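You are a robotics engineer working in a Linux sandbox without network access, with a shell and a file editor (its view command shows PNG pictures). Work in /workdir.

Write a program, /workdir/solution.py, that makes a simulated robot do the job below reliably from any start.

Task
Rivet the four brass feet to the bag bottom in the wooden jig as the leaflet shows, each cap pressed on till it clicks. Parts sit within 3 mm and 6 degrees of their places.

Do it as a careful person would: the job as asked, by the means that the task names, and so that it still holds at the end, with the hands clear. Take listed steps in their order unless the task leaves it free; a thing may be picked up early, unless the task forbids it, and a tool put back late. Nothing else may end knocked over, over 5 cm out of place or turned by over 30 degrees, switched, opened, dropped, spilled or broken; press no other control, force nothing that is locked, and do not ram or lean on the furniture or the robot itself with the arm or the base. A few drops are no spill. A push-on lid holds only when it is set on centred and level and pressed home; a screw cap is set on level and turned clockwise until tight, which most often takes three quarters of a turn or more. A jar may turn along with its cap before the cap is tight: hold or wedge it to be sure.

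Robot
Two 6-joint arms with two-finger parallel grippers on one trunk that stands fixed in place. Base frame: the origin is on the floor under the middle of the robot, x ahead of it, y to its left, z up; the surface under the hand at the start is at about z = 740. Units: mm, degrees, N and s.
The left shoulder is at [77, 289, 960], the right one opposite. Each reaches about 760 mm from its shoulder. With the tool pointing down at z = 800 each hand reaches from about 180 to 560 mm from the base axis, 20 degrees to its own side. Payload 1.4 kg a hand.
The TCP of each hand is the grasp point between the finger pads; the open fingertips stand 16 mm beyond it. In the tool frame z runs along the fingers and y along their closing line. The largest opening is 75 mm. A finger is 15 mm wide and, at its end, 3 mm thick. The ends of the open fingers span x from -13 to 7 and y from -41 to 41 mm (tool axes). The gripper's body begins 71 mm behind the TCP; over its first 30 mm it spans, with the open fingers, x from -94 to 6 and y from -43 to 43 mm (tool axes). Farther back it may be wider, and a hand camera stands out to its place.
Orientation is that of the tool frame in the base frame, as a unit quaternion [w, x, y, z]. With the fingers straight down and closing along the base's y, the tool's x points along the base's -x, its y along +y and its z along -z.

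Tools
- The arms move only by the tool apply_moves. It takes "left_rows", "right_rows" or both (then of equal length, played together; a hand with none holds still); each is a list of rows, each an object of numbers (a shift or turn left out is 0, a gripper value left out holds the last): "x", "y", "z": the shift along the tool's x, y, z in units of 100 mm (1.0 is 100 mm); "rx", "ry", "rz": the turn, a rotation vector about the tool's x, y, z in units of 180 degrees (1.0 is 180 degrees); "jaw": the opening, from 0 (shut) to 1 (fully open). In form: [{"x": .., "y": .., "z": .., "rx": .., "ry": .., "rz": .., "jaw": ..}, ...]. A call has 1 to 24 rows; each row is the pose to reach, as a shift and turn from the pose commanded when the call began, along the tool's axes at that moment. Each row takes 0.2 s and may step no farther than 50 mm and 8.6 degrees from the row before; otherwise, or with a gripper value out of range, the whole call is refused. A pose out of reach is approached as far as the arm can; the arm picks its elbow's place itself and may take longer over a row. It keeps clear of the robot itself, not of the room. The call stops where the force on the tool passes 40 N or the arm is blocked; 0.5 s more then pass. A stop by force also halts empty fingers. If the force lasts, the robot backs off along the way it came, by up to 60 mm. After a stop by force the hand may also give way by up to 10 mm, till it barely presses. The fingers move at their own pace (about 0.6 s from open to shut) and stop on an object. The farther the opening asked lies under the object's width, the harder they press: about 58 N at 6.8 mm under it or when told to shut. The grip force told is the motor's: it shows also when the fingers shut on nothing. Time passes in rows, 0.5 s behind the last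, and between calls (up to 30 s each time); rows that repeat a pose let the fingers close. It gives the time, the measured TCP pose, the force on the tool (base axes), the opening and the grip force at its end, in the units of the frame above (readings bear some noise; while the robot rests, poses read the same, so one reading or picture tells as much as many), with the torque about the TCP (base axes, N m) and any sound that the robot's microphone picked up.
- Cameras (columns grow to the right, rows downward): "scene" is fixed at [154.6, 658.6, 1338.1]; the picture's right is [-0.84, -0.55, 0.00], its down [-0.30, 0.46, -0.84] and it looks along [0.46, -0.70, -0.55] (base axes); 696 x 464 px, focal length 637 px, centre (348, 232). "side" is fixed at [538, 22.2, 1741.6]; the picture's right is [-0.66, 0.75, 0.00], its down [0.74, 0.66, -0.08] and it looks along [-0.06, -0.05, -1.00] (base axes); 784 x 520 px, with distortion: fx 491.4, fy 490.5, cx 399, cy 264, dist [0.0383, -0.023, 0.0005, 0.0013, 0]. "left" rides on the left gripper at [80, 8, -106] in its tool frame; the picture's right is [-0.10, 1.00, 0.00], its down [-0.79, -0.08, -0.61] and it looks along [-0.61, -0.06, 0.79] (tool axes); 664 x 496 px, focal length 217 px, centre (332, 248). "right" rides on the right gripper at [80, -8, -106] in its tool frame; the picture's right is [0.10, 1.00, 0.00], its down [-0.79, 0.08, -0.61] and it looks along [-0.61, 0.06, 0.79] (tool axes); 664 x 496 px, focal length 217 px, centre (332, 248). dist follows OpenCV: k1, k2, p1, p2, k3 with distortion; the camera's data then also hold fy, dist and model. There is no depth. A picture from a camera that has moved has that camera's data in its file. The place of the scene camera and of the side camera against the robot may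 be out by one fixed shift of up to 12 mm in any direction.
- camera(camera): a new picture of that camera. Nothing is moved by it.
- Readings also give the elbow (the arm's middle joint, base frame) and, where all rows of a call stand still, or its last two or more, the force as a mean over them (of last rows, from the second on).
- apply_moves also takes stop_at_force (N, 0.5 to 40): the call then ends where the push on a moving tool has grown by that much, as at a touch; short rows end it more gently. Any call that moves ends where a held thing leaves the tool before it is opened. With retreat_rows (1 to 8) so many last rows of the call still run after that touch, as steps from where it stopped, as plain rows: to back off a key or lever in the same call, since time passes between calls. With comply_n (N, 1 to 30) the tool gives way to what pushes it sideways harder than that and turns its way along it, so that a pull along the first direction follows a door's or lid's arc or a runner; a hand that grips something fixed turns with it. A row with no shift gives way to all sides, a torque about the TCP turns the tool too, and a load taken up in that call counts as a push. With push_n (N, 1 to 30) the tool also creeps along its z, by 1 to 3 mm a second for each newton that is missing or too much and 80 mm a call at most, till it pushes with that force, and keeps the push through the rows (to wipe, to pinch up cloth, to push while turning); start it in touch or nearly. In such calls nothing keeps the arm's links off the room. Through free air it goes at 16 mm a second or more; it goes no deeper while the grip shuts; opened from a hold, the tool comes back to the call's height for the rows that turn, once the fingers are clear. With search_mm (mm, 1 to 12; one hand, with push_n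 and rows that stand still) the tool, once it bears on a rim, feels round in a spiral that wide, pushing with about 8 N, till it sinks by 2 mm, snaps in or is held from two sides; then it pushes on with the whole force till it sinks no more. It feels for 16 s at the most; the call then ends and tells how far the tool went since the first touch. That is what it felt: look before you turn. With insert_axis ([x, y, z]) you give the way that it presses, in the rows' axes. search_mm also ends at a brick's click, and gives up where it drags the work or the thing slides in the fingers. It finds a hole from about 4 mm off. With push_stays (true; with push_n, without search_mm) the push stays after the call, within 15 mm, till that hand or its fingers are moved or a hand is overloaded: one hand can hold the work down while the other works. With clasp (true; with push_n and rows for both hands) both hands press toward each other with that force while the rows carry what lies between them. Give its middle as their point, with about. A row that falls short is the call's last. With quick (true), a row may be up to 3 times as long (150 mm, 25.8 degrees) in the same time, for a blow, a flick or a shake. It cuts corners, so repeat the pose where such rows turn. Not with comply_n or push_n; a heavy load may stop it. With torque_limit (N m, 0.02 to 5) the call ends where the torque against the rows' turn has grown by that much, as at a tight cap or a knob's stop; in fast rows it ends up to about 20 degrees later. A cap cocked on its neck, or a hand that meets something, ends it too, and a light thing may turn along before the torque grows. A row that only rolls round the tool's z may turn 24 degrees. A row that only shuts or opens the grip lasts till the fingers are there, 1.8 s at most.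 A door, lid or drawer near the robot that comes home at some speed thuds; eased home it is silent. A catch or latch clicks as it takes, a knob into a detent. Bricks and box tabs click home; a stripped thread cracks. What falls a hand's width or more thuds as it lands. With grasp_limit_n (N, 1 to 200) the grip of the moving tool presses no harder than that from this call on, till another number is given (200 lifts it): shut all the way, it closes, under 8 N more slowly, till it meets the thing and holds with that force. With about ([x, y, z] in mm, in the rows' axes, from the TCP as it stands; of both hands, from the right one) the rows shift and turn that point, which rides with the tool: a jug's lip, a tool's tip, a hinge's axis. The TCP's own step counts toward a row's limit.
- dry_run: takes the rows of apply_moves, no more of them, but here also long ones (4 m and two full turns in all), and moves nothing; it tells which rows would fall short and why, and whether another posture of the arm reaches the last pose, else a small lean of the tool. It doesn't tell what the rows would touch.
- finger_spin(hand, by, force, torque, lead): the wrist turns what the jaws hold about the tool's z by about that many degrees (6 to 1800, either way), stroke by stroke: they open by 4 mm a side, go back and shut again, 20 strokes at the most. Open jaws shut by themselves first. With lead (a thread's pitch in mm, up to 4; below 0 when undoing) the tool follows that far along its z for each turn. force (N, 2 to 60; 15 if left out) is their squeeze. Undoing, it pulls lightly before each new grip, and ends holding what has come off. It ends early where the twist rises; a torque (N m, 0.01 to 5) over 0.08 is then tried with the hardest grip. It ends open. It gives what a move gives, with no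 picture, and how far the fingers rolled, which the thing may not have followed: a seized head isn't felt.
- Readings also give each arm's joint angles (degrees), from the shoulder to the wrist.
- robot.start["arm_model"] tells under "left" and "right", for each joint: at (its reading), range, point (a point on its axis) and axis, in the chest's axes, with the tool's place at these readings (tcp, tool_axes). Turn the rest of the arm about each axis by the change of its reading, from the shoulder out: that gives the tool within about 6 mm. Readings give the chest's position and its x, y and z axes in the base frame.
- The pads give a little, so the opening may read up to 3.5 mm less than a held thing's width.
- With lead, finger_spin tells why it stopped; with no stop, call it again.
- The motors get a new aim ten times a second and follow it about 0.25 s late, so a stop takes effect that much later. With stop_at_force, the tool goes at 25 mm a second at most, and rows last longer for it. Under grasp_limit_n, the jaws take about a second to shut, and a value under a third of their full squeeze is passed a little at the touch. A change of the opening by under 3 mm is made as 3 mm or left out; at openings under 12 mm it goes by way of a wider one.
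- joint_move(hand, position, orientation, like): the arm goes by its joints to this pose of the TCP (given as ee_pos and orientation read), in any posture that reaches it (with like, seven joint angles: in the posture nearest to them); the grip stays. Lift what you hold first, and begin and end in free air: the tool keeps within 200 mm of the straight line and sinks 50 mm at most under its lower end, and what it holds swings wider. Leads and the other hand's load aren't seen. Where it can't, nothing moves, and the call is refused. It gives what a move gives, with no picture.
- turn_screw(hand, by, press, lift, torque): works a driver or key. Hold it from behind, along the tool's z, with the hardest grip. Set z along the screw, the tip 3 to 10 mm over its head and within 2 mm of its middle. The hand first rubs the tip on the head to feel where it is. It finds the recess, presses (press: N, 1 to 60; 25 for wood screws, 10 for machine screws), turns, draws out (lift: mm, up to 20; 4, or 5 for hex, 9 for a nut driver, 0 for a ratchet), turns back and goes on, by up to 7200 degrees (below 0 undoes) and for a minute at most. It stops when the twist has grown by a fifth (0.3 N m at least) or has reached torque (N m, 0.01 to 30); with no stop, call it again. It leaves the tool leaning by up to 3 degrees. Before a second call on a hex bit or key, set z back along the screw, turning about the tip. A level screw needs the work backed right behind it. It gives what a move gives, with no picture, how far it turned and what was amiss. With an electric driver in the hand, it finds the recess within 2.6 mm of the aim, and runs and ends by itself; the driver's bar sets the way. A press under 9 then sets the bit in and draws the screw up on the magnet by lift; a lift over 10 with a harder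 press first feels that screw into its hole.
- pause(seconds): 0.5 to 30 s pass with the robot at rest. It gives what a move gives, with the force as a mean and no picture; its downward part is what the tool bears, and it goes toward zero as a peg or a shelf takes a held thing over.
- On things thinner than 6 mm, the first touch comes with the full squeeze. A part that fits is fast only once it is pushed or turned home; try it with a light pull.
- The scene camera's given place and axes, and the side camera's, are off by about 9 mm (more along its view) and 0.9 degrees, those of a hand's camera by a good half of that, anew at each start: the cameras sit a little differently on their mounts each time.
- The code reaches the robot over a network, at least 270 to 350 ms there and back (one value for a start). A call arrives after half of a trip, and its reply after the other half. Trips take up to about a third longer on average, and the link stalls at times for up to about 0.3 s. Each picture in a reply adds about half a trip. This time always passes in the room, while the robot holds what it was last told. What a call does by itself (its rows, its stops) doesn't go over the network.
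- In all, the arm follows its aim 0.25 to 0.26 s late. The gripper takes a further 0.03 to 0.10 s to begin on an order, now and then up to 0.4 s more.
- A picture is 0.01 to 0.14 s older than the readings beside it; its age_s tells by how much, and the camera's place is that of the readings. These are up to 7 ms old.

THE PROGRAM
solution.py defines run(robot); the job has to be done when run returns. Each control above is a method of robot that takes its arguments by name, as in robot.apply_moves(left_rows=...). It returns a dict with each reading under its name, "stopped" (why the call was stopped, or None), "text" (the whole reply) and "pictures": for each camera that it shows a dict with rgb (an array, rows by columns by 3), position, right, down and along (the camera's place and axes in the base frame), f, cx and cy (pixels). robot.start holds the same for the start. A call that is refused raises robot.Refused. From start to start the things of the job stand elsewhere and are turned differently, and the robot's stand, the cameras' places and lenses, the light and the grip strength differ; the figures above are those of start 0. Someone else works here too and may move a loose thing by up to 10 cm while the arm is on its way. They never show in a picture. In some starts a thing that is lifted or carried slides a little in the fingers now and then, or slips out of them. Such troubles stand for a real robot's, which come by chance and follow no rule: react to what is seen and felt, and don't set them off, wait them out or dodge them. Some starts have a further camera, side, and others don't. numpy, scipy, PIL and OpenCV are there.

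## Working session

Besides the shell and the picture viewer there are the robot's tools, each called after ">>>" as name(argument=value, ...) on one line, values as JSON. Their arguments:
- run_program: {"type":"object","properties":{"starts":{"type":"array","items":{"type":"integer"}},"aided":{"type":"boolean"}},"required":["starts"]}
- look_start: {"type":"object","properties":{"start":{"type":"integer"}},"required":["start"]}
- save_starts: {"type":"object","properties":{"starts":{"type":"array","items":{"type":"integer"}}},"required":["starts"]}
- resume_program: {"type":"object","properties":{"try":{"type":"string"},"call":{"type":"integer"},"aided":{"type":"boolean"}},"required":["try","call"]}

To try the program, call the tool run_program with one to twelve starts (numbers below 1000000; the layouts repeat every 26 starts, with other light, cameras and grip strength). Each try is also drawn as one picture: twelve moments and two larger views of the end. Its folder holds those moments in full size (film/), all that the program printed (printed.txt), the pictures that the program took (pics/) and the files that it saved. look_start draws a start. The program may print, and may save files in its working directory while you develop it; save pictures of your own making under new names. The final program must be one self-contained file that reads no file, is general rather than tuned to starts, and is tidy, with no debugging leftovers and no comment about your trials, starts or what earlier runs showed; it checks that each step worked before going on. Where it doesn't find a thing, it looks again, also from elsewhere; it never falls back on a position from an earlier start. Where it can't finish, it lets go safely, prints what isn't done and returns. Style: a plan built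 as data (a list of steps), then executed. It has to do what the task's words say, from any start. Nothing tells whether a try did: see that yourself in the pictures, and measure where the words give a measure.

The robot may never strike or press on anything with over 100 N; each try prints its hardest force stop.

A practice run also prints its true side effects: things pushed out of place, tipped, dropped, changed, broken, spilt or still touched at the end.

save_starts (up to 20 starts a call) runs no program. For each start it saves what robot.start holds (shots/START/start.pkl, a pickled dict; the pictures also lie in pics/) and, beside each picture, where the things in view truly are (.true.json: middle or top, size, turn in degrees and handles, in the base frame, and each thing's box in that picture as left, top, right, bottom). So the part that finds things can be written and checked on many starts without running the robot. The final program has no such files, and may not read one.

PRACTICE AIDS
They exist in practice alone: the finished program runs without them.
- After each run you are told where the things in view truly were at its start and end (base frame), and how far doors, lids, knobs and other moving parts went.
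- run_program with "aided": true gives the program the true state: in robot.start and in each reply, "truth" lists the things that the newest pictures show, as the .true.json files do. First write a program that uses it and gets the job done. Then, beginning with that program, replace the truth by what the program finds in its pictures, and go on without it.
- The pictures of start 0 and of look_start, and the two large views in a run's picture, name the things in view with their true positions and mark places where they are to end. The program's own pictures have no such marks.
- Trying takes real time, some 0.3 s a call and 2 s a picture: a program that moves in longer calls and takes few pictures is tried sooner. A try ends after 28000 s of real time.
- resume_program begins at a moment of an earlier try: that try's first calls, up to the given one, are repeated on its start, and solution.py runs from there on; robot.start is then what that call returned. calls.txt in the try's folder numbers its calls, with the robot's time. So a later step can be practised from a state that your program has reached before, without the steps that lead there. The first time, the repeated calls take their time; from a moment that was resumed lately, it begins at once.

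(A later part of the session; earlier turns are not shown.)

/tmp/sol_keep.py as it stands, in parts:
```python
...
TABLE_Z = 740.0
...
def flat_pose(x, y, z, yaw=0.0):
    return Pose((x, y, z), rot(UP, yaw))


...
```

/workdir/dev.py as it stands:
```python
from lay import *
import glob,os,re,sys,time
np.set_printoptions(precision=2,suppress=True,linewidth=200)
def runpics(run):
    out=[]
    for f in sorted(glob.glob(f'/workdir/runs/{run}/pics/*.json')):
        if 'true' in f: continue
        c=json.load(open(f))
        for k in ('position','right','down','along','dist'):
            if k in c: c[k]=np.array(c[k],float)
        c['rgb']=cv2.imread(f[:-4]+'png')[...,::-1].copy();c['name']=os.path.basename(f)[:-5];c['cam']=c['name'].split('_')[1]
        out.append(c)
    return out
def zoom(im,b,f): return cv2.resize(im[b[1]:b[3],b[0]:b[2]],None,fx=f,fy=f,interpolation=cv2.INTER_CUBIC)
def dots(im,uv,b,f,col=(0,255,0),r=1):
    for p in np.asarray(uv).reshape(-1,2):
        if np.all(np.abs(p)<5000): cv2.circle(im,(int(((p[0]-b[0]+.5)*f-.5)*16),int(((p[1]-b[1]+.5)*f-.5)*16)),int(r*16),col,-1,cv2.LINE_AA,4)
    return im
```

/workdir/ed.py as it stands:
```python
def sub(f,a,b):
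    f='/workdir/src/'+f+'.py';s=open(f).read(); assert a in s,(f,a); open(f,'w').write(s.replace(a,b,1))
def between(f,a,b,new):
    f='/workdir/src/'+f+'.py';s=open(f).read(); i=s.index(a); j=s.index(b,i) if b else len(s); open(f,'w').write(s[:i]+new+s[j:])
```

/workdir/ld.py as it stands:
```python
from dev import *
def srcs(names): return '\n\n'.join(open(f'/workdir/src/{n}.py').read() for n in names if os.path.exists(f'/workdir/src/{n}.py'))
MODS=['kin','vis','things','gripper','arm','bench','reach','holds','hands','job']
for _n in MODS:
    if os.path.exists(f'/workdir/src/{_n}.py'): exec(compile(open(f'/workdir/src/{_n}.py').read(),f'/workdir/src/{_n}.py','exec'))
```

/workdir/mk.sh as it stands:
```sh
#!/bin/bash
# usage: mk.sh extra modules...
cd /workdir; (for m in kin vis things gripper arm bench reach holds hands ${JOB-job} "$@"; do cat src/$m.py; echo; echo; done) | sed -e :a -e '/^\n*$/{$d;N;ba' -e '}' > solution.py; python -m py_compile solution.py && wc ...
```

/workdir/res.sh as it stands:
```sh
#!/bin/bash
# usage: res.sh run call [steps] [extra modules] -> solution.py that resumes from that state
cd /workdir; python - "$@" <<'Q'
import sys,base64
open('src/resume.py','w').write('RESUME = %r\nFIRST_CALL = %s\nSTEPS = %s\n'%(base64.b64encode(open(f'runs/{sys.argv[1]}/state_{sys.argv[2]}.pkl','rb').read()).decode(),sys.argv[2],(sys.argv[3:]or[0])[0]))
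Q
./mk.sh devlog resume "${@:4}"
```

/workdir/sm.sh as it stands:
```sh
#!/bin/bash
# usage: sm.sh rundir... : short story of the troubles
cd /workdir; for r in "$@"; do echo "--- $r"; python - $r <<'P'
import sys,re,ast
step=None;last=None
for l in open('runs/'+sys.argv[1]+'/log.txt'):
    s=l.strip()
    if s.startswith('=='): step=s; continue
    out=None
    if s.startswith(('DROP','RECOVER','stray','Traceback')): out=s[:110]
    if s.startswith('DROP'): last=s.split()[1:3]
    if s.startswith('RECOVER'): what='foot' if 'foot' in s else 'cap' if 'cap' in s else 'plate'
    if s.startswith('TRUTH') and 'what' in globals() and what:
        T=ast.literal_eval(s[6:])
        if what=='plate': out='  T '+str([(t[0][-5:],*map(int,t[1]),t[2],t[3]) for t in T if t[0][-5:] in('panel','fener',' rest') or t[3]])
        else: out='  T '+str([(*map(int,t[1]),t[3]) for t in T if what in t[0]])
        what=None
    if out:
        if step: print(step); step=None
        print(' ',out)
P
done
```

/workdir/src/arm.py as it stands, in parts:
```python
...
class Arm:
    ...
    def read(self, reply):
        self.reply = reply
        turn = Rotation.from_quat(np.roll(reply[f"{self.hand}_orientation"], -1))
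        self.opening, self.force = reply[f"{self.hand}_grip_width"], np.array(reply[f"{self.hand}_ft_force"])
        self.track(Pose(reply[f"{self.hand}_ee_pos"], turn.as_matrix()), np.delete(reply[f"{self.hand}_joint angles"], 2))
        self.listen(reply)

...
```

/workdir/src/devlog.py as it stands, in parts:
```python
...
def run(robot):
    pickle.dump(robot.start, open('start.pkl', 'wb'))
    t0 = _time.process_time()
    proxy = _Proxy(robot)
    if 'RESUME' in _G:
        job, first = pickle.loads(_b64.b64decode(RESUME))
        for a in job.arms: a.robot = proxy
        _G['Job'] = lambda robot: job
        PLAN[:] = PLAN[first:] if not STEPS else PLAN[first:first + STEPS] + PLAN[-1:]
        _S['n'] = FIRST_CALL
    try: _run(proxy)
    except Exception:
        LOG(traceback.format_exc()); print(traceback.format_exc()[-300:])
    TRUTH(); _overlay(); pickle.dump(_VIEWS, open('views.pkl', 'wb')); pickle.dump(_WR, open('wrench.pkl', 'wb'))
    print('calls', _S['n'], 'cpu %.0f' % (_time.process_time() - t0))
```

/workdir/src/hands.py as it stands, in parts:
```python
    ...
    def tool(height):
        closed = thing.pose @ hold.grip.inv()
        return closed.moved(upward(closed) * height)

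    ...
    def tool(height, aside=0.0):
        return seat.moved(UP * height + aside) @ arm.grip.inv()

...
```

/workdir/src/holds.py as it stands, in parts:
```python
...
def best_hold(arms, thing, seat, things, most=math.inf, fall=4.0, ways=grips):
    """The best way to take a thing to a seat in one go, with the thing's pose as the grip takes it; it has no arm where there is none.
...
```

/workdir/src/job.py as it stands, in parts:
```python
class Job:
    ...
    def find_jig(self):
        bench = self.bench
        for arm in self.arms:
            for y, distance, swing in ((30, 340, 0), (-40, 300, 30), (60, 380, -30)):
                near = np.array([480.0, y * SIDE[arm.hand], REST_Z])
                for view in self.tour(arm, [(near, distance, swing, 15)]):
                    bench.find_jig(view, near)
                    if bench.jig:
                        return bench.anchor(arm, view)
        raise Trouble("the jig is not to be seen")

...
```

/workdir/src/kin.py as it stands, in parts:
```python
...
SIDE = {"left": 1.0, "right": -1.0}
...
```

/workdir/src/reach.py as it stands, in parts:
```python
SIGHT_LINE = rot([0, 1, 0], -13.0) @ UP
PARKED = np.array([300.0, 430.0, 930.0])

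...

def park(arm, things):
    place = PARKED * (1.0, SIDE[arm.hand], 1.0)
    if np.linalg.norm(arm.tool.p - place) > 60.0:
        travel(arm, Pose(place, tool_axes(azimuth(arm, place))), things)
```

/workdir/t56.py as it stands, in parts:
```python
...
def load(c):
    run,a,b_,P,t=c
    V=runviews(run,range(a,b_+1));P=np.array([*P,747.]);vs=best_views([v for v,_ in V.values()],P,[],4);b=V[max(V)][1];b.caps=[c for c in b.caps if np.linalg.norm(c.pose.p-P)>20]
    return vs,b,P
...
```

View /workdir/runs/037_start15/film.png

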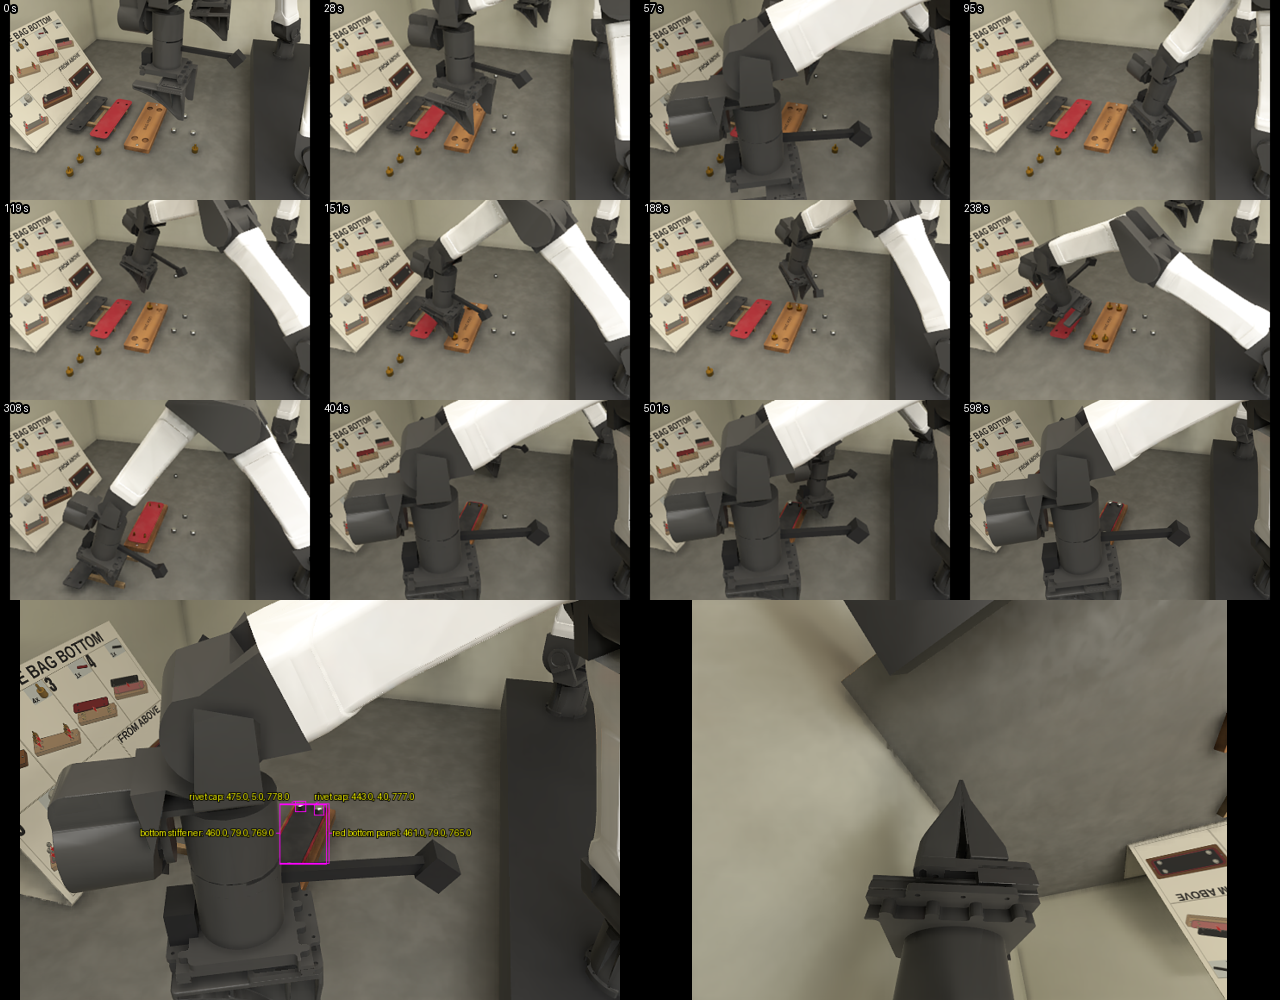

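```bash
cd /workdir; cat > /tmp/e.py <<'E'
exec(open('ed.py').read())
sub('reach','''def park(arm, things):
    place = PARKED * (1.0, SIDE[arm.hand], 1.0)
''','''def park(arm, things, place=ASIDE):
    place = place * (1.0, SIDE[arm.hand], 1.0)
''')
sub('reach','''PARKED = np.array([300.0, 430.0, 930.0])''','''ASIDE, RESTING = np.array([300.0, 430.0, 930.0]), np.array([310.0, 170.0, 940.0])''')
sub('job','''        for arm in self.arms:
            park(arm, self.bench.things)

    def recover''','''        for arm in sorted(self.arms, key=lambda arm: abs(arm.tool.p[1])):
            park(arm, self.bench.things, RESTING)

    def recover''')
sub('devlog',"for a in job.arms: a.robot = proxy","for a in job.arms: a.robot, a.balks = proxy, getattr(a, 'balks', [])")
E
python /tmp/e.py; grep -n PARKED src/*.py | cut -c1-100; ls runs/035_start15/state*; grep -n "RECOVER\|==\|stray\|TAKE" runs/035_start15/log.txt | head -12 | cut -c1-150; ./res.sh 035_start15 46 2
```

```text
runs/035_start15/state_0.pkl
runs/035_start15/state_109.pkl
runs/035_start15/state_3.pkl
runs/035_start15/state_36.pkl
runs/035_start15/state_46.pkl
runs/035_start15/state_65.pkl
runs/035_start15/state_76.pkl
runs/035_start15/state_87.pkl
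runs/035_start15/state_98.pkl
1:== find the jig #0
7:== find the parts #3
72:== stand foot 1 in its pocket #36
74: TAKE left foot at [295. 135. 740.] cost 2.0 lean15 roll0 yaw-30 grip [ 6.5  0.  34.6] q [ 31.  18. 136.  11.  88.   1.]
86: RECOVER #43 Lost('the foot is not where it was')
98: stray (array([254.7, 202.4, 740. ]), array([-0.,  0.,  1.]), 0)
100: TAKE left foot at [255. 202. 740.] cost 2.0 lean15 roll-0 yaw-15 grip [ 6.5  0.  34.6] q [ 20.   8. 151.   7.  89.   5.]
113: RECOVER #62 Trouble('the fingers do not get to the foot')
118: TAKE left foot at [254. 203. 740.] cost 2.0 lean15 roll-0 yaw-15 grip [ 6.5  0.  34.6] q [ 20.   7. 151.   7.  89.   5.]
131: RECOVER #73 Trouble('the fingers do not get to the foot')
136: TAKE left foot at [254. 203. 740.] cost 2.0 lean15 roll-0 yaw-15 grip [ 6.5  0.  34.6] q [ 20.   7. 151.   7.  89.   5.]
149: RECOVER #84 Trouble('the fingers do not get to the foot')
2297 solution.py
```

>>> resume_program(try="035_start15", call=46, aided=true)

```text
start 15: the program ran to its end; ended at 216 s after 55 calls; force stops 0; side effects: none; picture: runs/038_start15/film.png
truly, at the start (base frame, mm): red bottom panel middle [578.0, 79.0, 755.0], turned -93.0 degrees; bottom stiffener middle [665.0, 75.0, 756.0], turned -93.0 degrees; brass bag foot middle [595.0, 310.0, 754.0], turned 19.0 degrees; brass bag foot middle [302.0, 149.0, 754.0], turned 153.0 degrees; brass bag foot middle [559.0, 224.0, 754.0], turned 154.0 degrees; brass bag foot middle [592.0, 263.0, 754.0], turned -170.0 degrees; rivet cap middle [358.0, 4.0, 746.0], turned -29.0 degrees; rivet cap middle [319.0, 77.0, 746.0], turned 24.0 degrees; rivet cap middle [445.0, -246.0, 746.0], turned 90.0 degrees; rivet cap middle [377.0,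 81.0, 746.0], turned 38.0 degrees; black cord lock plunger middle [460.0, 437.0, 763.0], turned -90.0 degrees; teal cord lock plunger middle [520.0, 437.0, 763.0], turned -90.0 degrees; cord lock spring middle [460.0, 493.0, 755.0], turned -90.0 degrees; spring block middle [520.0, 465.0, 746.0], turned -90.0 degrees; red cord lock plunger middle [580.0, 437.0, 763.0], turned -90.0 degrees; cord lock spring middle [520.0, 493.0, 755.0], turned -90.0 degrees
truly, at the end (base frame, mm): red bottom panel middle [578.0, 79.0, 755.0], turned -93.0 degrees; bottom stiffener middle [665.0, 75.0, 756.0], turned -93.0 degrees; brass bag foot middle [595.0, 310.0, 754.0], turned 19.0 degrees; brass bag foot middle [476.0, 155.0, 764.0], turned 160.0 degrees; brass bag foot middle [476.0, 6.0, 764.0], turned 130.0 degrees; brass bag foot middle [592.0, 263.0, 754.0], turned -170.0 degrees; rivet cap middle [358.0, 4.0, 746.0], turned -29.0 degrees; rivet cap middle [319.0, 77.0, 746.0], turned 24.0 degrees; rivet cap middle [445.0, -246.0, 746.0], turned 90.0 degrees; rivet cap middle [377.0, 81.0, 746.0], turned 38.0 degrees; black cord lock plunger middle [460.0, 437.0, 763.0], turned -90.0 degrees; teal cord lock plunger middle [520.0, 437.0, 763.0], turned -90.0 degrees; panel rest middle [623.0, 77.0, 747.0], turned -93.0 degrees; cord lock spring middle [460.0, 493.0, 755.0], turned -90.0 degrees; spring block middle [520.0, 465.0, 746.0], turned -90.0 degrees; red cord lock plunger middle [580.0, 437.0, 763.0], turned -90.0 degrees
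All four feet are riveted.
calls 101 cpu 23
```

```bash
cd /workdir; grep -n "TAKE\|out of reach\|RECOVER" runs/038_start15/log.txt | cut -c1-170 | head; cat st.py; cat > t75.py <<'E'
exec(open('ld.py').read())
import pickle,sys,types
M=sys.modules['solmod']=types.ModuleType('solmod')
for k,v in list(globals().items()):
    if isinstance(v,type): setattr(M,k,v)
job,_=pickle.load(open('runs/037_start15/state_36.pkl','rb'))
for kind in (Foot,Cap):
    print(kind.name)
    for x in (180,200,220,240,260,280,680,700,720,740):
        print(x,' '.join('%4.1f'%min(best_hold(job.arms,kind(flat_pose(x,y,TABLE_Z)),None,[]).cost,99) for y in range(0,441,40)))
E
OMP_NUM_THREADS=1 python t75.py
```

```text
12: TAKE left foot at [546. 228. 740.] cost 2.1 lean15 roll0 yaw-0 grip [ 6.5  0.  34.6] q [ 8. 59. 64. 43. 90.  8.]
53: TAKE left foot at [255. 202. 740.] cost 1.6 lean5 roll0 yaw-15 grip [ 2.8  0.  34.4] q [ 20.  16. 140.  20.  89.   5.]
from ld import *
import sys,types
_M=sys.modules['solmod']=types.ModuleType('solmod');_M.__dict__.update({k:v for k,v in globals().items() if isinstance(v,type)})
def state(run,n):
    return pickle.load(open(f'/workdir/runs/{run}/state_{n}.pkl','rb'))[0]
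foot
180 99.0 99.0 99.0 99.0 99.0 99.0 99.0 99.0 99.0  0.3  0.2  0.2
200  0.4  0.3  0.3  0.2  0.2  0.2  0.3  0.3  0.2  0.2  0.2  0.2
220  0.2  0.2  0.2  0.2  0.2  0.2  0.2  0.2  0.2  0.2  0.2  0.2
240  0.2  0.2  0.2  0.2  0.2  0.2  0.2  0.2  0.2  0.2  0.2  0.2
260  0.2  0.2  0.2  0.2  0.2  0.2  0.2  0.2  0.2  0.2  0.2  0.2
280  0.2  0.2  0.2  0.2  0.2  0.2  0.2  0.2  0.2  0.2  0.2  0.2
680  5.7  6.6  5.6  5.2  4.8  4.4  4.3  4.2  4.3  4.6  5.2  5.4
700  6.8 99.0  6.9  6.5  5.9  5.5  5.3  5.3  5.4  5.7  6.4  6.7
720 99.0 99.0 99.0 99.0  7.2  6.8  6.6  6.6  6.7  7.1 99.0 99.0
740 99.0 99.0 99.0 99.0 99.0 99.0 99.0 99.0 99.0 99.0 99.0 99.0
cap
180 99.0 99.0 99.0 99.0 99.0 99.0 99.0 99.0 99.0 99.0 99.0 99.0
200 99.0 99.0 99.0  8.6  8.0  6.2  6.2  5.5 99.0  0.3  0.3  0.3
220  5.0  4.0  1.1  1.0  0.3  0.3  0.4  0.4  0.3  0.3  0.3  0.3
240  0.3  0.3  0.3  0.3  0.3  0.3  0.3  0.3  0.3  0.3  0.3  0.3
260  0.3  0.3  0.3  0.3  0.3  0.3  0.3  0.3  0.3  0.3  0.3  0.3
280  0.3  0.3  0.3  0.3  0.3  0.3  0.3  0.3  0.3  0.3  0.3  0.3
680  5.8  6.7  5.7  5.3  4.8  4.5  4.3  4.3  4.4  4.7  5.3  5.5
700  6.9 99.0  7.0  6.6  5.9  5.6  5.4  5.4  5.5  5.8  6.5  6.8
720 99.0 99.0 99.0 99.0  7.4  6.9  6.7  6.7  6.8  7.2 99.0 99.0
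740 99.0 99.0 99.0 99.0 99.0 99.0 99.0 99.0 99.0 99.0 99.0 99.0
```

```bash
cd /workdir; ./mk.sh devlog probe6
```

```text
2327 solution.py
```

>>> run_program(starts=[26,28,30,32,34,36,38,40], aided=true)

```text
start 26: the program ran to its end; ended at 1312 s after 593 calls; force stops 0; side effects: none; picture: runs/039_start26/film.png
truly, at the start (base frame, mm): red bottom panel middle [615.0, 68.0, 755.0], turned -97.0 degrees; bottom stiffener middle [701.0, 57.0, 756.0], turned -97.0 degrees; brass bag foot middle [396.0, 170.0, 754.0], turned -100.0 degrees; brass bag foot middle [680.0, 262.0, 754.0], turned 159.0 degrees; brass bag foot middle [433.0, -18.0, 754.0], turned 15.0 degrees; brass bag foot middle [519.0, 200.0, 754.0], turned 34.0 degrees; rivet cap middle [339.0, -3.0, 746.0], turned -67.0 degrees; rivet cap middle [567.0, -191.0, 746.0], turned -108.0 degrees; rivet cap middle [503.0, -270.0, 746.0], turned -178.0 degrees; rivet cap middle [439.0, 118.0, 746.0], turned -165.0 degrees; cord lock spring middle [510.0, 443.0, 755.0], turned -90.0 degrees; black cord lock plunger middle [510.0, 387.0, 763.0], turned -90.0 degrees; cord lock spring middle [570.0, 443.0, 755.0], turned -90.0 degrees; teal cord lock plunger middle [570.0, 387.0, 763.0], turned -90.0 degrees; spring block middle [570.0, 415.0, 746.0], turned -90.0 degrees; cord lock spring middle [630.0, 443.0, 755.0], turned -90.0 degrees
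truly, at the end (base frame, mm): red bottom panel middle [511.0, 30.0, 765.0], turned -90.0 degrees; bottom stiffener middle [511.0, 30.0, 769.0], turned -90.0 degrees; brass bag foot middle [527.0, 105.0, 764.0], turned -121.0 degrees; brass bag foot middle [494.0, 105.0, 764.0], turned -149.0 degrees; brass bag foot middle [526.0, -45.0, 764.0], turned 3.0 degrees; brass bag foot middle [494.0, -45.0, 764.0], turned 0.0 degrees; rivet cap middle [527.0, -45.0, 778.0], turned -78.0 degrees; rivet cap middle [494.0, 105.0, 777.0], turned -73.0 degrees; rivet cap middle [494.0, -45.0, 777.0], turned -168.0 degrees; rivet cap middle [527.0, 105.0, 778.0], turned -148.0 degrees; black cord lock plunger middle [510.0, 387.0, 763.0], turned -90.0 degrees; teal cord lock plunger middle [570.0, 387.0, 763.0], turned -90.0 degrees; cord lock spring middle [510.0, 443.0, 755.0], turned -90.0 degrees; panel rest middle [659.0, 65.0, 747.0], turned -98.0 degrees; spring block middle [570.0, 415.0, 746.0], turned -90.0 degrees; cord lock spring middle [570.0, 443.0, 755.0], turned -90.0 degrees
stand foot 2 in its pocket: the foot is not where it was
stand foot 4 in its pocket: the foot is not where it was
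stand foot 4 in its pocket: the foot is not where it was
lay the red panel on the feet: the red panel is not where it was
lay the stiffener on the panel: the stiffener is not where it was
press cap 3 on till it clicks: the cap is not where it was
press cap 4 on till it clicks: the cap is not where it was
All four feet are riveted.
calls 593 cpu 282

start 28: the program ran to its end; ended at 1087 s after 528 calls; force stops 0; side effects: none; picture: runs/039_start28/film.png
truly, at the start (base frame, mm): red bottom panel middle [609.0, 17.0, 755.0], turned -92.0 degrees; bottom stiffener middle [696.0, 14.0, 756.0], turned -92.0 degrees; brass bag foot middle [402.0, -76.0, 754.0], turned 122.0 degrees; brass bag foot middle [369.0, 122.0, 754.0], turned 137.0 degrees; brass bag foot middle [447.0, 9.0, 754.0], turned 71.0 degrees; brass bag foot middle [577.0, 270.0, 754.0], turned 140.0 degrees; rivet cap middle [462.0, 105.0, 746.0], turned -53.0 degrees; rivet cap middle [512.0, -211.0, 746.0], turned 174.0 degrees; rivet cap middle [422.0, 96.0, 746.0], turned -48.0 degrees; rivet cap middle [609.0, -171.0, 746.0], turned 117.0 degrees; black cord lock plunger middle [510.0, 337.0, 763.0], turned -90.0 degrees; cord lock spring middle [510.0, 393.0, 755.0], turned -90.0 degrees; teal cord lock plunger middle [570.0, 337.0, 763.0], turned -90.0 degrees; spring block middle [570.0, 365.0, 746.0], turned -90.0 degrees; cord lock spring middle [570.0, 393.0, 755.0], turned -90.0 degrees; panel rest middle [654.0, 15.0, 747.0], turned -92.0 degrees
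truly, at the end (base frame, mm): red bottom panel middle [511.0, -19.0, 765.0], turned -90.0 degrees; bottom stiffener middle [510.0, -19.0, 769.0], turned -90.0 degrees; brass bag foot middle [525.0, -94.0, 764.0], turned 122.0 degrees; brass bag foot middle [527.0, 55.0, 764.0], turned 138.0 degrees; brass bag foot middle [494.0, -95.0, 764.0], turned 55.0 degrees; brass bag foot middle [494.0, 56.0, 764.0], turned -19.0 degrees; rivet cap middle [494.0, 56.0, 778.0], turned -54.0 degrees; rivet cap middle [525.0, -95.0, 778.0], turned 174.0 degrees; rivet cap middle [527.0, 56.0, 778.0], turned -48.0 degrees; rivet cap middle [494.0, -95.0, 778.0], turned 132.0 degrees; black cord lock plunger middle [510.0, 337.0, 763.0], turned -90.0 degrees; cord lock spring middle [510.0, 393.0, 755.0], turned -90.0 degrees; teal cord lock plunger middle [570.0, 337.0, 763.0], turned -90.0 degrees; spring block middle [570.0, 365.0, 746.0], turned -90.0 degrees; cord lock spring middle [570.0, 393.0, 755.0], turned -90.0 degrees; red cord lock plunger middle [630.0, 337.0, 763.0], turned -90.0 degrees
stand foot 2 in its pocket: the foot is not where it was
stand foot 4 in its pocket: the foot is not where it was
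stand foot 4 in its pocket: the foot is not where it was
lay the red panel on the feet: the red panel is not where it was
lay the stiffener on the panel: the stiffener is not where it was
press cap 1 on till it clicks: the cap is not where it was
All four feet are riveted.
calls 528 cpu 231

start 30: the program ran to its end; ended at 3184 s after 1385 calls; force stops 0; side effects: none; picture: runs/039_start30/film.png
truly, at the start (base frame, mm): red bottom panel middle [554.0, 69.0, 755.0], turned -89.0 degrees; bottom stiffener middle [641.0, 70.0, 756.0], turned -89.0 degrees; brass bag foot middle [473.0, 234.0, 754.0], turned 170.0 degrees; brass bag foot middle [516.0, 353.0, 754.0], turned 114.0 degrees; brass bag foot middle [459.0, 282.0, 754.0], turned 96.0 degrees; brass bag foot middle [578.0, 252.0, 754.0], turned 105.0 degrees; rivet cap middle [605.0, -72.0, 746.0], turned -73.0 degrees; rivet cap middle [377.0, 42.0, 746.0], turned -159.0 degrees; rivet cap middle [378.0, -46.0, 746.0], turned -171.0 degrees; rivet cap middle [574.0, -119.0, 746.0], turned 102.0 degrees; black cord lock plunger middle [460.0, 437.0, 763.0], turned -90.0 degrees; teal cord lock plunger middle [520.0, 437.0, 763.0], turned -90.0 degrees; panel rest middle [599.0, 70.0, 747.0], turned -89.0 degrees; cord lock spring middle [460.0, 493.0, 755.0], turned -90.0 degrees; red cord lock plunger middle [580.0, 437.0, 763.0], turned -90.0 degrees; spring block middle [520.0, 465.0, 746.0], turned -90.0 degrees
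truly, at the end (base frame, mm): red bottom panel middle [526.0, 63.0, 762.0], turned -146.0 degrees; bottom stiffener middle [530.0, 62.0, 766.0], turned -150.0 degrees; brass bag foot middle [475.0, 150.0, 759.0], turned 178.0 degrees; brass bag foot middle [435.0, 5.0, 759.0], turned 95.0 degrees; brass bag foot middle [474.0, 8.0, 766.0], turned 35.0 degrees; brass bag foot middle [445.0, 155.0, 764.0], turned 35.0 degrees; rivet cap middle [605.0, -72.0, 746.0], turned -73.0 degrees; rivet cap middle [472.0, 12.0, 781.0], turned -166.0 degrees; rivet cap middle [445.0, 155.0, 777.0], turned -165.0 degrees; rivet cap middle [557.0, -144.0, 746.0], turned 114.0 degrees; black cord lock plunger middle [460.0, 437.0, 763.0], turned -90.0 degrees; panel rest middle [605.0, 63.0, 747.0], turned -85.0 degrees; teal cord lock plunger middle [520.0, 437.0, 763.0], turned -90.0 degrees; spring block middle [520.0, 465.0, 746.0], turned -90.0 degrees; red cord lock plunger middle [580.0, 437.0, 763.0], turned -90.0 degrees
stand foot 2 in its pocket: the foot is not where it was
stand foot 4 in its pocket: the foot is not where it was
lay the red panel on the feet: the red panel is not where it was
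lay the stiffener on the panel: the stiffener is not where it was
lay the stiffener on the panel: the stiffener does not go into its place
press cap 2 on till it clicks: the cap is not where it was
press cap 2 on till it clicks: the cap is not where it was
press cap 2 on till it clicks: the cap is not where it was
press cap 2 on till it clicks: the cap can't be taken as it seems to lie
press cap 2 on till it clicks: the cap can't be taken as it seems to lie
press cap 2 on till it clicks: the right arm did not get where it was sent
press cap 3 on till it clicks: the right arm did not get where it was sent
press cap 3 on till it clicks: the cap is not where it was
press cap 3 on till it clicks: the cap can't be taken as it seems to lie
press cap 3 on till it clicks: the left arm did not get where it was sent
press cap 3 on till it clicks: the left arm did not get where it was sent
press cap 3 on till it clicks: the cap is not where it was
press cap 4 on till it clicks: the cap is not where it was
press cap 4 on till it clicks: the cap did not click
see that the bottom lies flat in the jig: the stiffener is not where it was
see that the bottom lies flat in the jig: the bottom does not lie flat in the jig
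see that the bottom lies flat in the jig: the bottom does not lie flat in the jig
see that the bottom lies flat in the jig: the bottom does not lie flat in the jig
see that the bottom lies flat in the jig: the bottom does not lie flat in the jig
see that the bottom lies flat in the jig: the bottom does not lie flat in the jig
Not done: press cap 2 on till it clicks; press cap 3 on till it clicks; see that the bottom lies flat in the jig
calls 1385 cpu 964

start 32: the program ran to its end; ended at 710 s after 308 calls; force stops 0; side effects: none; picture: runs/039_start32/film.png
truly, at the start (base frame, mm): red bottom panel middle [561.0, -23.0, 755.0], turned -94.0 degrees; bottom stiffener middle [648.0, -29.0, 756.0], turned -94.0 degrees; brass bag foot middle [350.0, -58.0, 754.0], turned 25.0 degrees; brass bag foot middle [488.0, 161.0, 754.0], turned -57.0 degrees; brass bag foot middle [329.0, -14.0, 754.0], turned -153.0 degrees; brass bag foot middle [578.0, 170.0, 754.0], turned 93.0 degrees; rivet cap middle [362.0, 113.0, 746.0], turned -143.0 degrees; rivet cap middle [473.0, -213.0, 746.0], turned 78.0 degrees; rivet cap middle [395.0, -162.0, 746.0], turned 125.0 degrees; rivet cap middle [434.0, -260.0, 746.0], turned 0.0 degrees; black cord lock plunger middle [460.0, 337.0, 763.0], turned -90.0 degrees; teal cord lock plunger middle [520.0, 337.0, 763.0], turned -90.0 degrees; cord lock spring middle [460.0, 393.0, 755.0], turned -90.0 degrees; panel rest middle [606.0, -26.0, 747.0], turned -94.0 degrees; spring block middle [520.0, 365.0, 746.0], turned -90.0 degrees; red cord lock plunger middle [580.0, 337.0, 763.0], turned -90.0 degrees
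truly, at the end (base frame, mm): red bottom panel middle [561.0, -23.0, 755.0], turned -94.0 degrees; bottom stiffener middle [648.0, -29.0, 756.0], turned -94.0 degrees; brass bag foot middle [476.0, -95.0, 764.0], turned 12.0 degrees; brass bag foot middle [443.0, -103.0, 759.0], turned 0.0 degrees; brass bag foot middle [476.0, 55.0, 764.0], turned -135.0 degrees; brass bag foot middle [563.0, 183.0, 754.0], turned 95.0 degrees; rivet cap middle [362.0, 113.0, 746.0], turned -143.0 degrees; rivet cap middle [473.0, -213.0, 746.0], turned 78.0 degrees; rivet cap middle [395.0, -162.0, 746.0], turned 125.0 degrees; rivet cap middle [434.0, -260.0, 746.0], turned 0.0 degrees; black cord lock plunger middle [460.0, 337.0, 763.0], turned -90.0 degrees; teal cord lock plunger middle [520.0, 337.0, 763.0], turned -90.0 degrees; spring block middle [520.0, 365.0, 746.0], turned -90.0 degrees; cord lock spring middle [520.0, 393.0, 755.0], turned -90.0 degrees; red cord lock plunger middle [580.0, 337.0, 763.0], turned -90.0 degrees; panel rest middle [606.0, -26.0, 747.0], turned -94.0 degrees
stand foot 3 in its pocket: the foot is not where it was
stand foot 3 in its pocket: the foot can't be taken as it seems to lie
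stand foot 3 in its pocket: the foot can't be taken as it seems to lie
stand foot 3 in its pocket: the foot can't be taken as it seems to lie
stand foot 3 in its pocket: the foot can't be taken as it seems to lie
stand foot 3 in its pocket: the left arm did not get where it was sent
Not done: stand foot 3 in its pocket; stand foot 4 in its pocket; lay the red panel on the feet; lay the stiffener on the panel; put the panel rest back; press cap 1 on till it clicks; press cap 2 on till it clicks; press cap 3 on till it clicks; press cap 4 on till it clicks; see that the bottom lies flat in the jig
calls 308 cpu 195

start 34: the program ran to its end; ended at 1213 s after 566 calls; force stops 0; side effects: none; picture: runs/039_start34/film.png
truly, at the start (base frame, mm): red bottom panel middle [548.0, -37.0, 755.0], turned -92.0 degrees; bottom stiffener middle [635.0, -40.0, 756.0], turned -92.0 degrees; brass bag foot middle [279.0, 20.0, 754.0], turned 12.0 degrees; brass bag foot middle [326.0, 57.0, 754.0], turned 164.0 degrees; brass bag foot middle [399.0, 80.0, 754.0], turned -31.0 degrees; brass bag foot middle [416.0, 215.0, 754.0], turned -121.0 degrees; rivet cap middle [307.0, -78.0, 746.0], turned -90.0 degrees; rivet cap middle [402.0, -297.0, 746.0], turned 85.0 degrees; rivet cap middle [343.0, -261.0, 746.0], turned 24.0 degrees; rivet cap middle [490.0, -215.0, 746.0], turned 24.0 degrees; black cord lock plunger middle [460.0, 287.0, 763.0], turned -90.0 degrees; teal cord lock plunger middle [520.0, 287.0, 763.0], turned -90.0 degrees; panel rest middle [593.0, -39.0, 747.0], turned -92.0 degrees; cord lock spring middle [460.0, 343.0, 755.0], turned -90.0 degrees; spring block middle [520.0, 315.0, 746.0], turned -90.0 degrees; red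 cord lock plunger middle [580.0, 287.0, 763.0], turned -90.0 degrees
truly, at the end (base frame, mm): red bottom panel middle [459.0, -69.0, 765.0], turned 90.0 degrees; bottom stiffener middle [460.0, -70.0, 769.0], turned -90.0 degrees; brass bag foot middle [476.0, -145.0, 764.0], turned -27.0 degrees; brass bag foot middle [476.0, 5.0, 764.0], turned 146.0 degrees; brass bag foot middle [444.0, 5.0, 764.0], turned -142.0 degrees; rivet cap middle [476.0, 5.0, 777.0], turned -108.0 degrees; rivet cap middle [444.0, 6.0, 778.0], turned 14.0 degrees; rivet cap middle [476.0, -145.0, 777.0], turned 36.0 degrees; rivet cap middle [444.0, -145.0, 778.0], turned 36.0 degrees; black cord lock plunger middle [460.0, 287.0, 763.0], turned -90.0 degrees; cord lock spring middle [460.0, 343.0, 755.0], turned -90.0 degrees; teal cord lock plunger middle [520.0, 287.0, 763.0], turned -90.0 degrees; spring block middle [520.0, 315.0, 746.0], turned -90.0 degrees; cord lock spring middle [520.0, 343.0, 755.0], turned -90.0 degrees; red cord lock plunger middle [580.0, 287.0, 763.0], turned -90.0 degrees; panel rest middle [593.0, -41.0, 747.0], turned -92.0 degrees
stand foot 4 in its pocket: the foot is not where it was
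lay the red panel on the feet: the red panel is not where it was
lay the stiffener on the panel: the stiffener is not where it was
press cap 1 on till it clicks: the cap is not where it was
press cap 2 on till it clicks: the cap is not where it was
press cap 3 on till it clicks: the cap is not where it was
press cap 4 on till it clicks: the cap is not where it was
All four feet are riveted.
calls 566 cpu 314

start 36: the program ran to its end; ended at 560 s after 225 calls; force stops 0; side effects: none; picture: runs/039_start36/film.png
truly, at the start (base frame, mm): red bottom panel middle [557.0, -22.0, 755.0], turned -82.0 degrees; bottom stiffener middle [643.0, -10.0, 756.0], turned -82.0 degrees; brass bag foot middle [551.0, 157.0, 754.0], turned 104.0 degrees; brass bag foot middle [529.0, 221.0, 754.0], turned 104.0 degrees; brass bag foot middle [326.0, -24.0, 754.0], turned -116.0 degrees; brass bag foot middle [574.0, 199.0, 754.0], turned -27.0 degrees; rivet cap middle [516.0, 129.0, 746.0], turned -102.0 degrees; rivet cap middle [636.0, -207.0, 746.0], turned 41.0 degrees; rivet cap middle [561.0, -202.0, 746.0], turned 91.0 degrees; rivet cap middle [502.0, -315.0, 746.0], turned 142.0 degrees; cord lock spring middle [460.0, 393.0, 755.0], turned -90.0 degrees; black cord lock plunger middle [460.0, 337.0, 763.0], turned -90.0 degrees; cord lock spring middle [520.0, 393.0, 755.0], turned -90.0 degrees; teal cord lock plunger middle [520.0, 337.0, 763.0], turned -90.0 degrees; spring block middle [520.0, 365.0, 746.0], turned -90.0 degrees; cord lock spring middle [580.0, 393.0, 755.0], turned -90.0 degrees
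truly, at the end (base frame, mm): red bottom panel middle [557.0, -22.0, 755.0], turned -82.0 degrees; bottom stiffener middle [643.0, -10.0, 756.0], turned -82.0 degrees; brass bag foot middle [551.0, 157.0, 754.0], turned 104.0 degrees; brass bag foot middle [529.0, 221.0, 754.0], turned 104.0 degrees; brass bag foot middle [381.0, -17.0, 749.0], turned -41.0 degrees; brass bag foot middle [574.0, 199.0, 754.0], turned -27.0 degrees; rivet cap middle [516.0, 129.0, 746.0], turned -102.0 degrees; rivet cap middle [636.0, -207.0, 746.0], turned 41.0 degrees; rivet cap middle [561.0, -202.0, 746.0], turned 91.0 degrees; rivet cap middle [502.0, -315.0, 746.0], turned 142.0 degrees; black cord lock plunger middle [460.0, 337.0, 763.0], turned -90.0 degrees; teal cord lock plunger middle [520.0, 337.0, 763.0], turned -90.0 degrees; cord lock spring middle [460.0, 393.0, 755.0], turned -90.0 degrees; spring block middle [520.0, 365.0, 746.0], turned -90.0 degrees; cord lock spring middle [520.0, 393.0, 755.0], turned -90.0 degrees; red cord lock plunger middle [580.0, 337.0, 763.0], turned -90.0 degrees
stand foot 1 in its pocket: the foot is not where it was
stand foot 1 in its pocket: the foot can't be taken as it seems to lie
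stand foot 1 in its pocket: the foot is not where it was
stand foot 1 in its pocket: the foot is not where it was
stand foot 1 in its pocket: the foot is not where it was
stand foot 1 in its pocket: the foot is not where it was
Not done: stand foot 1 in its pocket; stand foot 2 in its pocket; stand foot 3 in its pocket; stand foot 4 in its pocket; lay the red panel on the feet; lay the stiffener on the panel; put the panel rest back; press cap 1 on till it clicks; press cap 2 on till it clicks; press cap 3 on till it clicks; press cap 4 on till it clicks; see that the bottom lies flat in the jig
calls 225 cpu 161

start 38: the program ran to its end; ended at 1646 s after 696 calls; force stops 0; side effects: none; picture: runs/039_start38/film.png
truly, at the start (base frame, mm): red bottom panel middle [606.0, -120.0, 755.0], turned -96.0 degrees; bottom stiffener middle [692.0, -128.0, 756.0], turned -96.0 degrees; brass bag foot middle [575.0, -273.0, 754.0], turned 49.0 degrees; brass bag foot middle [579.0, 176.0, 754.0], turned -79.0 degrees; brass bag foot middle [689.0, 74.0, 754.0], turned -19.0 degrees; brass bag foot middle [432.0, 15.0, 754.0], turned 29.0 degrees; rivet cap middle [399.0, -101.0, 746.0], turned -18.0 degrees; rivet cap middle [421.0, -394.0, 746.0], turned 86.0 degrees; rivet cap middle [401.0, -171.0, 746.0], turned 73.0 degrees; rivet cap middle [351.0, -332.0, 746.0], turned 91.0 degrees; black cord lock plunger middle [510.0, 237.0, 763.0], turned -90.0 degrees; cord lock spring middle [510.0, 293.0, 755.0], turned -90.0 degrees; teal cord lock plunger middle [570.0, 237.0, 763.0], turned -90.0 degrees; spring block middle [570.0, 265.0, 746.0], turned -90.0 degrees; cord lock spring middle [570.0, 293.0, 755.0], turned -90.0 degrees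; red cord lock plunger middle [630.0, 237.0, 763.0], turned -90.0 degrees
truly, at the end (base frame, mm): red bottom panel middle [510.0, -121.0, 765.0], turned -90.0 degrees; bottom stiffener middle [510.0, -121.0, 769.0], turned -90.0 degrees; brass bag foot middle [525.0, -45.0, 764.0], turned 81.0 degrees; brass bag foot middle [494.0, -195.0, 764.0], turned -142.0 degrees; brass bag foot middle [494.0, -45.0, 764.0], turned -47.0 degrees; brass bag foot middle [526.0, -196.0, 764.0], turned -41.0 degrees; rivet cap middle [526.0, -45.0, 778.0], turned -15.0 degrees; rivet cap middle [494.0, -45.0, 778.0], turned -39.0 degrees; rivet cap middle [494.0, -195.0, 778.0], turned 57.0 degrees; rivet cap middle [526.0, -196.0, 777.0], turned 108.0 degrees; black cord lock plunger middle [510.0, 237.0, 763.0], turned -90.0 degrees; cord lock spring middle [510.0, 293.0, 755.0], turned -90.0 degrees; teal cord lock plunger middle [570.0, 237.0, 763.0], turned -90.0 degrees; spring block middle [570.0, 265.0, 746.0], turned -90.0 degrees; cord lock spring middle [570.0, 293.0, 755.0], turned -90.0 degrees; red cord lock plunger middle [630.0, 237.0, 763.0], turned -90.0 degrees
stand foot 1 in its pocket: the foot is not where it was
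stand foot 2 in its pocket: the foot is not where it was
stand foot 3 in its pocket: the foot is not where it was
stand foot 4 in its pocket: the foot is not where it was
stand foot 4 in its pocket: the foot is not where it was
lay the red panel on the feet: the red panel is not where it was
lay the stiffener on the panel: the stiffener is not where it was
press cap 1 on till it clicks: the cap is not where it was
press cap 2 on till it clicks: the cap is not where it was
press cap 3 on till it clicks: the cap is not where it was
All four feet are riveted.
calls 696 cpu 484

start 40: the program ran to its end; ended at 506 s after 205 calls; force stops 0; side effects: none; picture: runs/039_start40/film.png
truly, at the start (base frame, mm): red bottom panel middle [618.0, -3.0, 755.0], turned -93.0 degrees; bottom stiffener middle [705.0, -7.0, 756.0], turned -93.0 degrees; brass bag foot middle [422.0, 46.0, 754.0], turned 69.0 degrees; brass bag foot middle [338.0, 19.0, 754.0], turned 164.0 degrees; brass bag foot middle [434.0, -9.0, 754.0], turned 118.0 degrees; brass bag foot middle [394.0, 169.0, 754.0], turned 134.0 degrees; rivet cap middle [556.0, -155.0, 746.0], turned -70.0 degrees; rivet cap middle [742.0, -208.0, 746.0], turned -155.0 degrees; rivet cap middle [527.0, -211.0, 746.0], turned 168.0 degrees; rivet cap middle [422.0, -319.0, 746.0], turned -33.0 degrees; black cord lock plunger middle [510.0, 337.0, 763.0], turned -90.0 degrees; teal cord lock plunger middle [570.0, 337.0, 763.0], turned -90.0 degrees; cord lock spring middle [510.0, 393.0, 755.0], turned -90.0 degrees; spring block middle [570.0, 365.0, 746.0], turned -90.0 degrees; panel rest middle [663.0, -5.0, 747.0], turned -93.0 degrees; cord lock spring middle [570.0, 393.0, 755.0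], turned -90.0 degrees
truly, at the end (base frame, mm): red bottom panel middle [618.0, -3.0, 755.0], turned -93.0 degrees; bottom stiffener middle [705.0, -7.0, 756.0], turned -93.0 degrees; brass bag foot middle [422.0, 46.0, 754.0], turned 69.0 degrees; brass bag foot middle [526.0, -95.0, 764.0], turned 138.0 degrees; brass bag foot middle [434.0, -9.0, 754.0], turned 118.0 degrees; brass bag foot middle [433.0, -75.0, 749.0], turned -140.0 degrees; rivet cap middle [556.0, -155.0, 746.0], turned -70.0 degrees; rivet cap middle [742.0, -208.0, 746.0], turned -155.0 degrees; rivet cap middle [527.0, -211.0, 746.0], turned 168.0 degrees; rivet cap middle [422.0, -319.0, 746.0], turned -33.0 degrees; black cord lock plunger middle [510.0, 337.0, 763.0], turned -90.0 degrees; teal cord lock plunger middle [570.0, 337.0, 763.0], turned -90.0 degrees; spring block middle [570.0, 365.0, 746.0], turned -90.0 degrees; cord lock spring middle [570.0, 393.0, 755.0], turned -90.0 degrees; red cord lock plunger middle [630.0, 337.0, 763.0], turned -90.0 degrees; cord lock spring middle [630.0, 393.0, 755.0], turned -90.0 degrees
stand foot 2 in its pocket: the foot is not where it was
stand foot 2 in its pocket: the foot is not where it was
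stand foot 2 in its pocket: the foot is not where it was
stand foot 2 in its pocket: the foot is not where it was
stand foot 2 in its pocket: the foot is not where it was
stand foot 2 in its pocket: the foot is not where it was
Not done: stand foot 2 in its pocket; stand foot 3 in its pocket; stand foot 4 in its pocket; lay the red panel on the feet; lay the stiffener on the panel; put the panel rest back; press cap 1 on till it clicks; press cap 2 on till it clicks; press cap 3 on till it clicks; press cap 4 on till it clicks; see that the bottom lies flat in the jig
calls 205 cpu 130
```

```bash
cd /workdir; ./sm.sh 039_start32 039_start36 039_start40 | cut -c1-200
```

```text
--- 039_start32
== stand foot 3 in its pocket #82
  DROP foot [450. -56. 805.] row 10 of 14
  RECOVER #94 Lost('the foot is not where it was')
    T [(476, -95, 764, 0), (486, 161, 775, 0), (476, 55, 764, 0), (578, 170, 754, 0)]
  stray (array([436.7, -78.7, 759.6]), array([ 0.17, -0.98, -0.03]), 92)
  RECOVER #108 Lost("the foot can't be taken as it seems to lie")
    T [(476, -95, 764, 0), (444, -103, 759, 90), (476, 55, 764, 0), (578, 170, 754, 0)]
  stray (array([437. , -78.4, 758.6]), array([ 0.16, -0.99, -0.  ]), 90)
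  RECOVER #119 Lost("the foot can't be taken as it seems to lie")
    T [(476, -95, 764, 0), (444, -103, 759, 90), (476, 55, 764, 0), (578, 170, 754, 0)]
  stray None
  stray (array([437.5, -78.5, 758. ]), array([ 0.15, -0.99,  0.02]), 89)
  RECOVER #168 Lost("the foot can't be taken as it seems to lie")
    T [(476, -95, 764, 0), (444, -103, 759, 90), (476, 55, 764, 0), (578, 170, 754, 0)]
  stray None
  stray (array([437.1, -78.6, 758.4]), array([ 0.16, -0.99,  0.01]), 90)
  RECOVER #216 Lost("the foot can't be taken as it seems to lie")
    T [(476, -95, 764, 0), (444, -103, 759, 90), (476, 55, 764, 0), (578, 170, 754, 0)]
  stray None
  stray None
  RECOVER #303 Trouble('the left arm did not get where it was sent')
    T [('panel', 561, -23, 755, -94.0, 0), ('fener', 648, -29, 756, -94.0, 0), (' foot', 443, -103, 759, 0.0, 90), (' foot', 566, 186, 755, 90.0, 5)]
--- 039_start36
== stand foot 1 in its pocket #36
  DROP foot [406. -59. 771.] row 3 of 8
  RECOVER #48 Lost('the foot is not where it was')
    T [(551, 157, 754, 0), (529, 221, 754, 0), (325, -24, 775, 0), (574, 199, 754, 0)]
  stray (array([414. , -60.7, 746.3]), array([ 0.83, -0.22,  0.51]), 59)
  RECOVER #61 Lost("the foot can't be taken as it seems to lie")
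    T [(551, 157, 754, 0), (529, 221, 754, 0), (414, -47, 754, 59), (574, 199, 754, 0)]
  stray None
  stray (array([414.4, -60.3, 746.5]), array([ 0.81, -0.24,  0.54]), 58)
  stray (array([387.7, -47.8, 749. ]), array([0.66, 0.75, 0.  ]), 90)
  RECOVER #146 Lost('the foot is not where it was')
    T [(551, 157, 754, 0), (529, 221, 754, 0), (386, -19, 749, 90), (574, 199, 754, 0)]
  stray (array([385.8, -47. , 749. ]), array([0.65, 0.76, 0.  ]), 90)
  RECOVER #169 Lost('the foot is not where it was')
    T [(551, 157, 754, 0), (529, 221, 754, 0), (384, -18, 749, 90), (574, 199, 754, 0)]
  stray (array([384.4, -46.5, 749. ]), array([0.64, 0.77, 0.  ]), 90)
  RECOVER #195 Lost('the foot is not where it was')
    T [(551, 157, 754, 0), (529, 221, 754, 0), (382, -17, 749, 90), (574, 199, 754, 0)]
  stray (array([389.1, -39.6, 740. ]), array([0., 0., 1.]), 0)
  RECOVER #218 Lost('the foot is not where it was')
    T [(551, 157, 754, 0), (529, 221, 754, 0), (381, -17, 749, 90), (574, 199, 754, 0)]
--- 039_start40
== stand foot 2 in its pocket #60
  DROP foot [501.  82. 779.] row 9 of 15
  RECOVER #73 Lost('the foot is not where it was')
    T [(422, 46, 754, 0), (526, -95, 764, 0), (434, -9, 754, 0), (395, 170, 778, 0)]
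  stray (array([500.4,  90.1, 749. ]), array([-0.04,  1.  , -0.  ]), 90)
  RECOVER #90 Lost('the foot is not where it was')
    T [(422, 46, 754, 0), (526, -95, 764, 0), (434, -9, 754, 0), (573, 169, 749, 90)]
  stray (array([557.8, 162.5, 749. ]), array([ 0.99, -0.13,  0.  ]), 90)
  stray (array([438.8, -78.4, 749. ]), array([ 0.69, -0.73, -0.  ]), 90)
  RECOVER #134 Lost('the foot is not where it was')
    T [(422, 46, 754, 0), (526, -95, 764, 0), (434, -9, 754, 0), (435, -74, 749, 90)]
  stray (array([438. , -78.6, 749. ]), array([ 0.71, -0.7 , -0.  ]), 90)
  RECOVER #155 Lost('the foot is not where it was')
    T [(422, 46, 754, 0), (526, -95, 764, 0), (434, -9, 754, 0), (435, -74, 749, 90)]
  stray (array([437.7, -78.8, 749. ]), array([ 0.73, -0.68, -0.  ]), 90)
  RECOVER #176 Lost('the foot is not where it was')
    T [(422, 46, 754, 0), (526, -95, 764, 0), (434, -9, 754, 0), (435, -74, 749, 90)]
  stray (array([435.7, -80.6, 749. ]), array([ 0.71, -0.7 , -0.  ]), 90)
  RECOVER #197 Lost('the foot is not where it was')
    T [(422, 46, 754, 0), (526, -95, 764, 0), (434, -9, 754, 0), (433, -76, 749, 90)]
```

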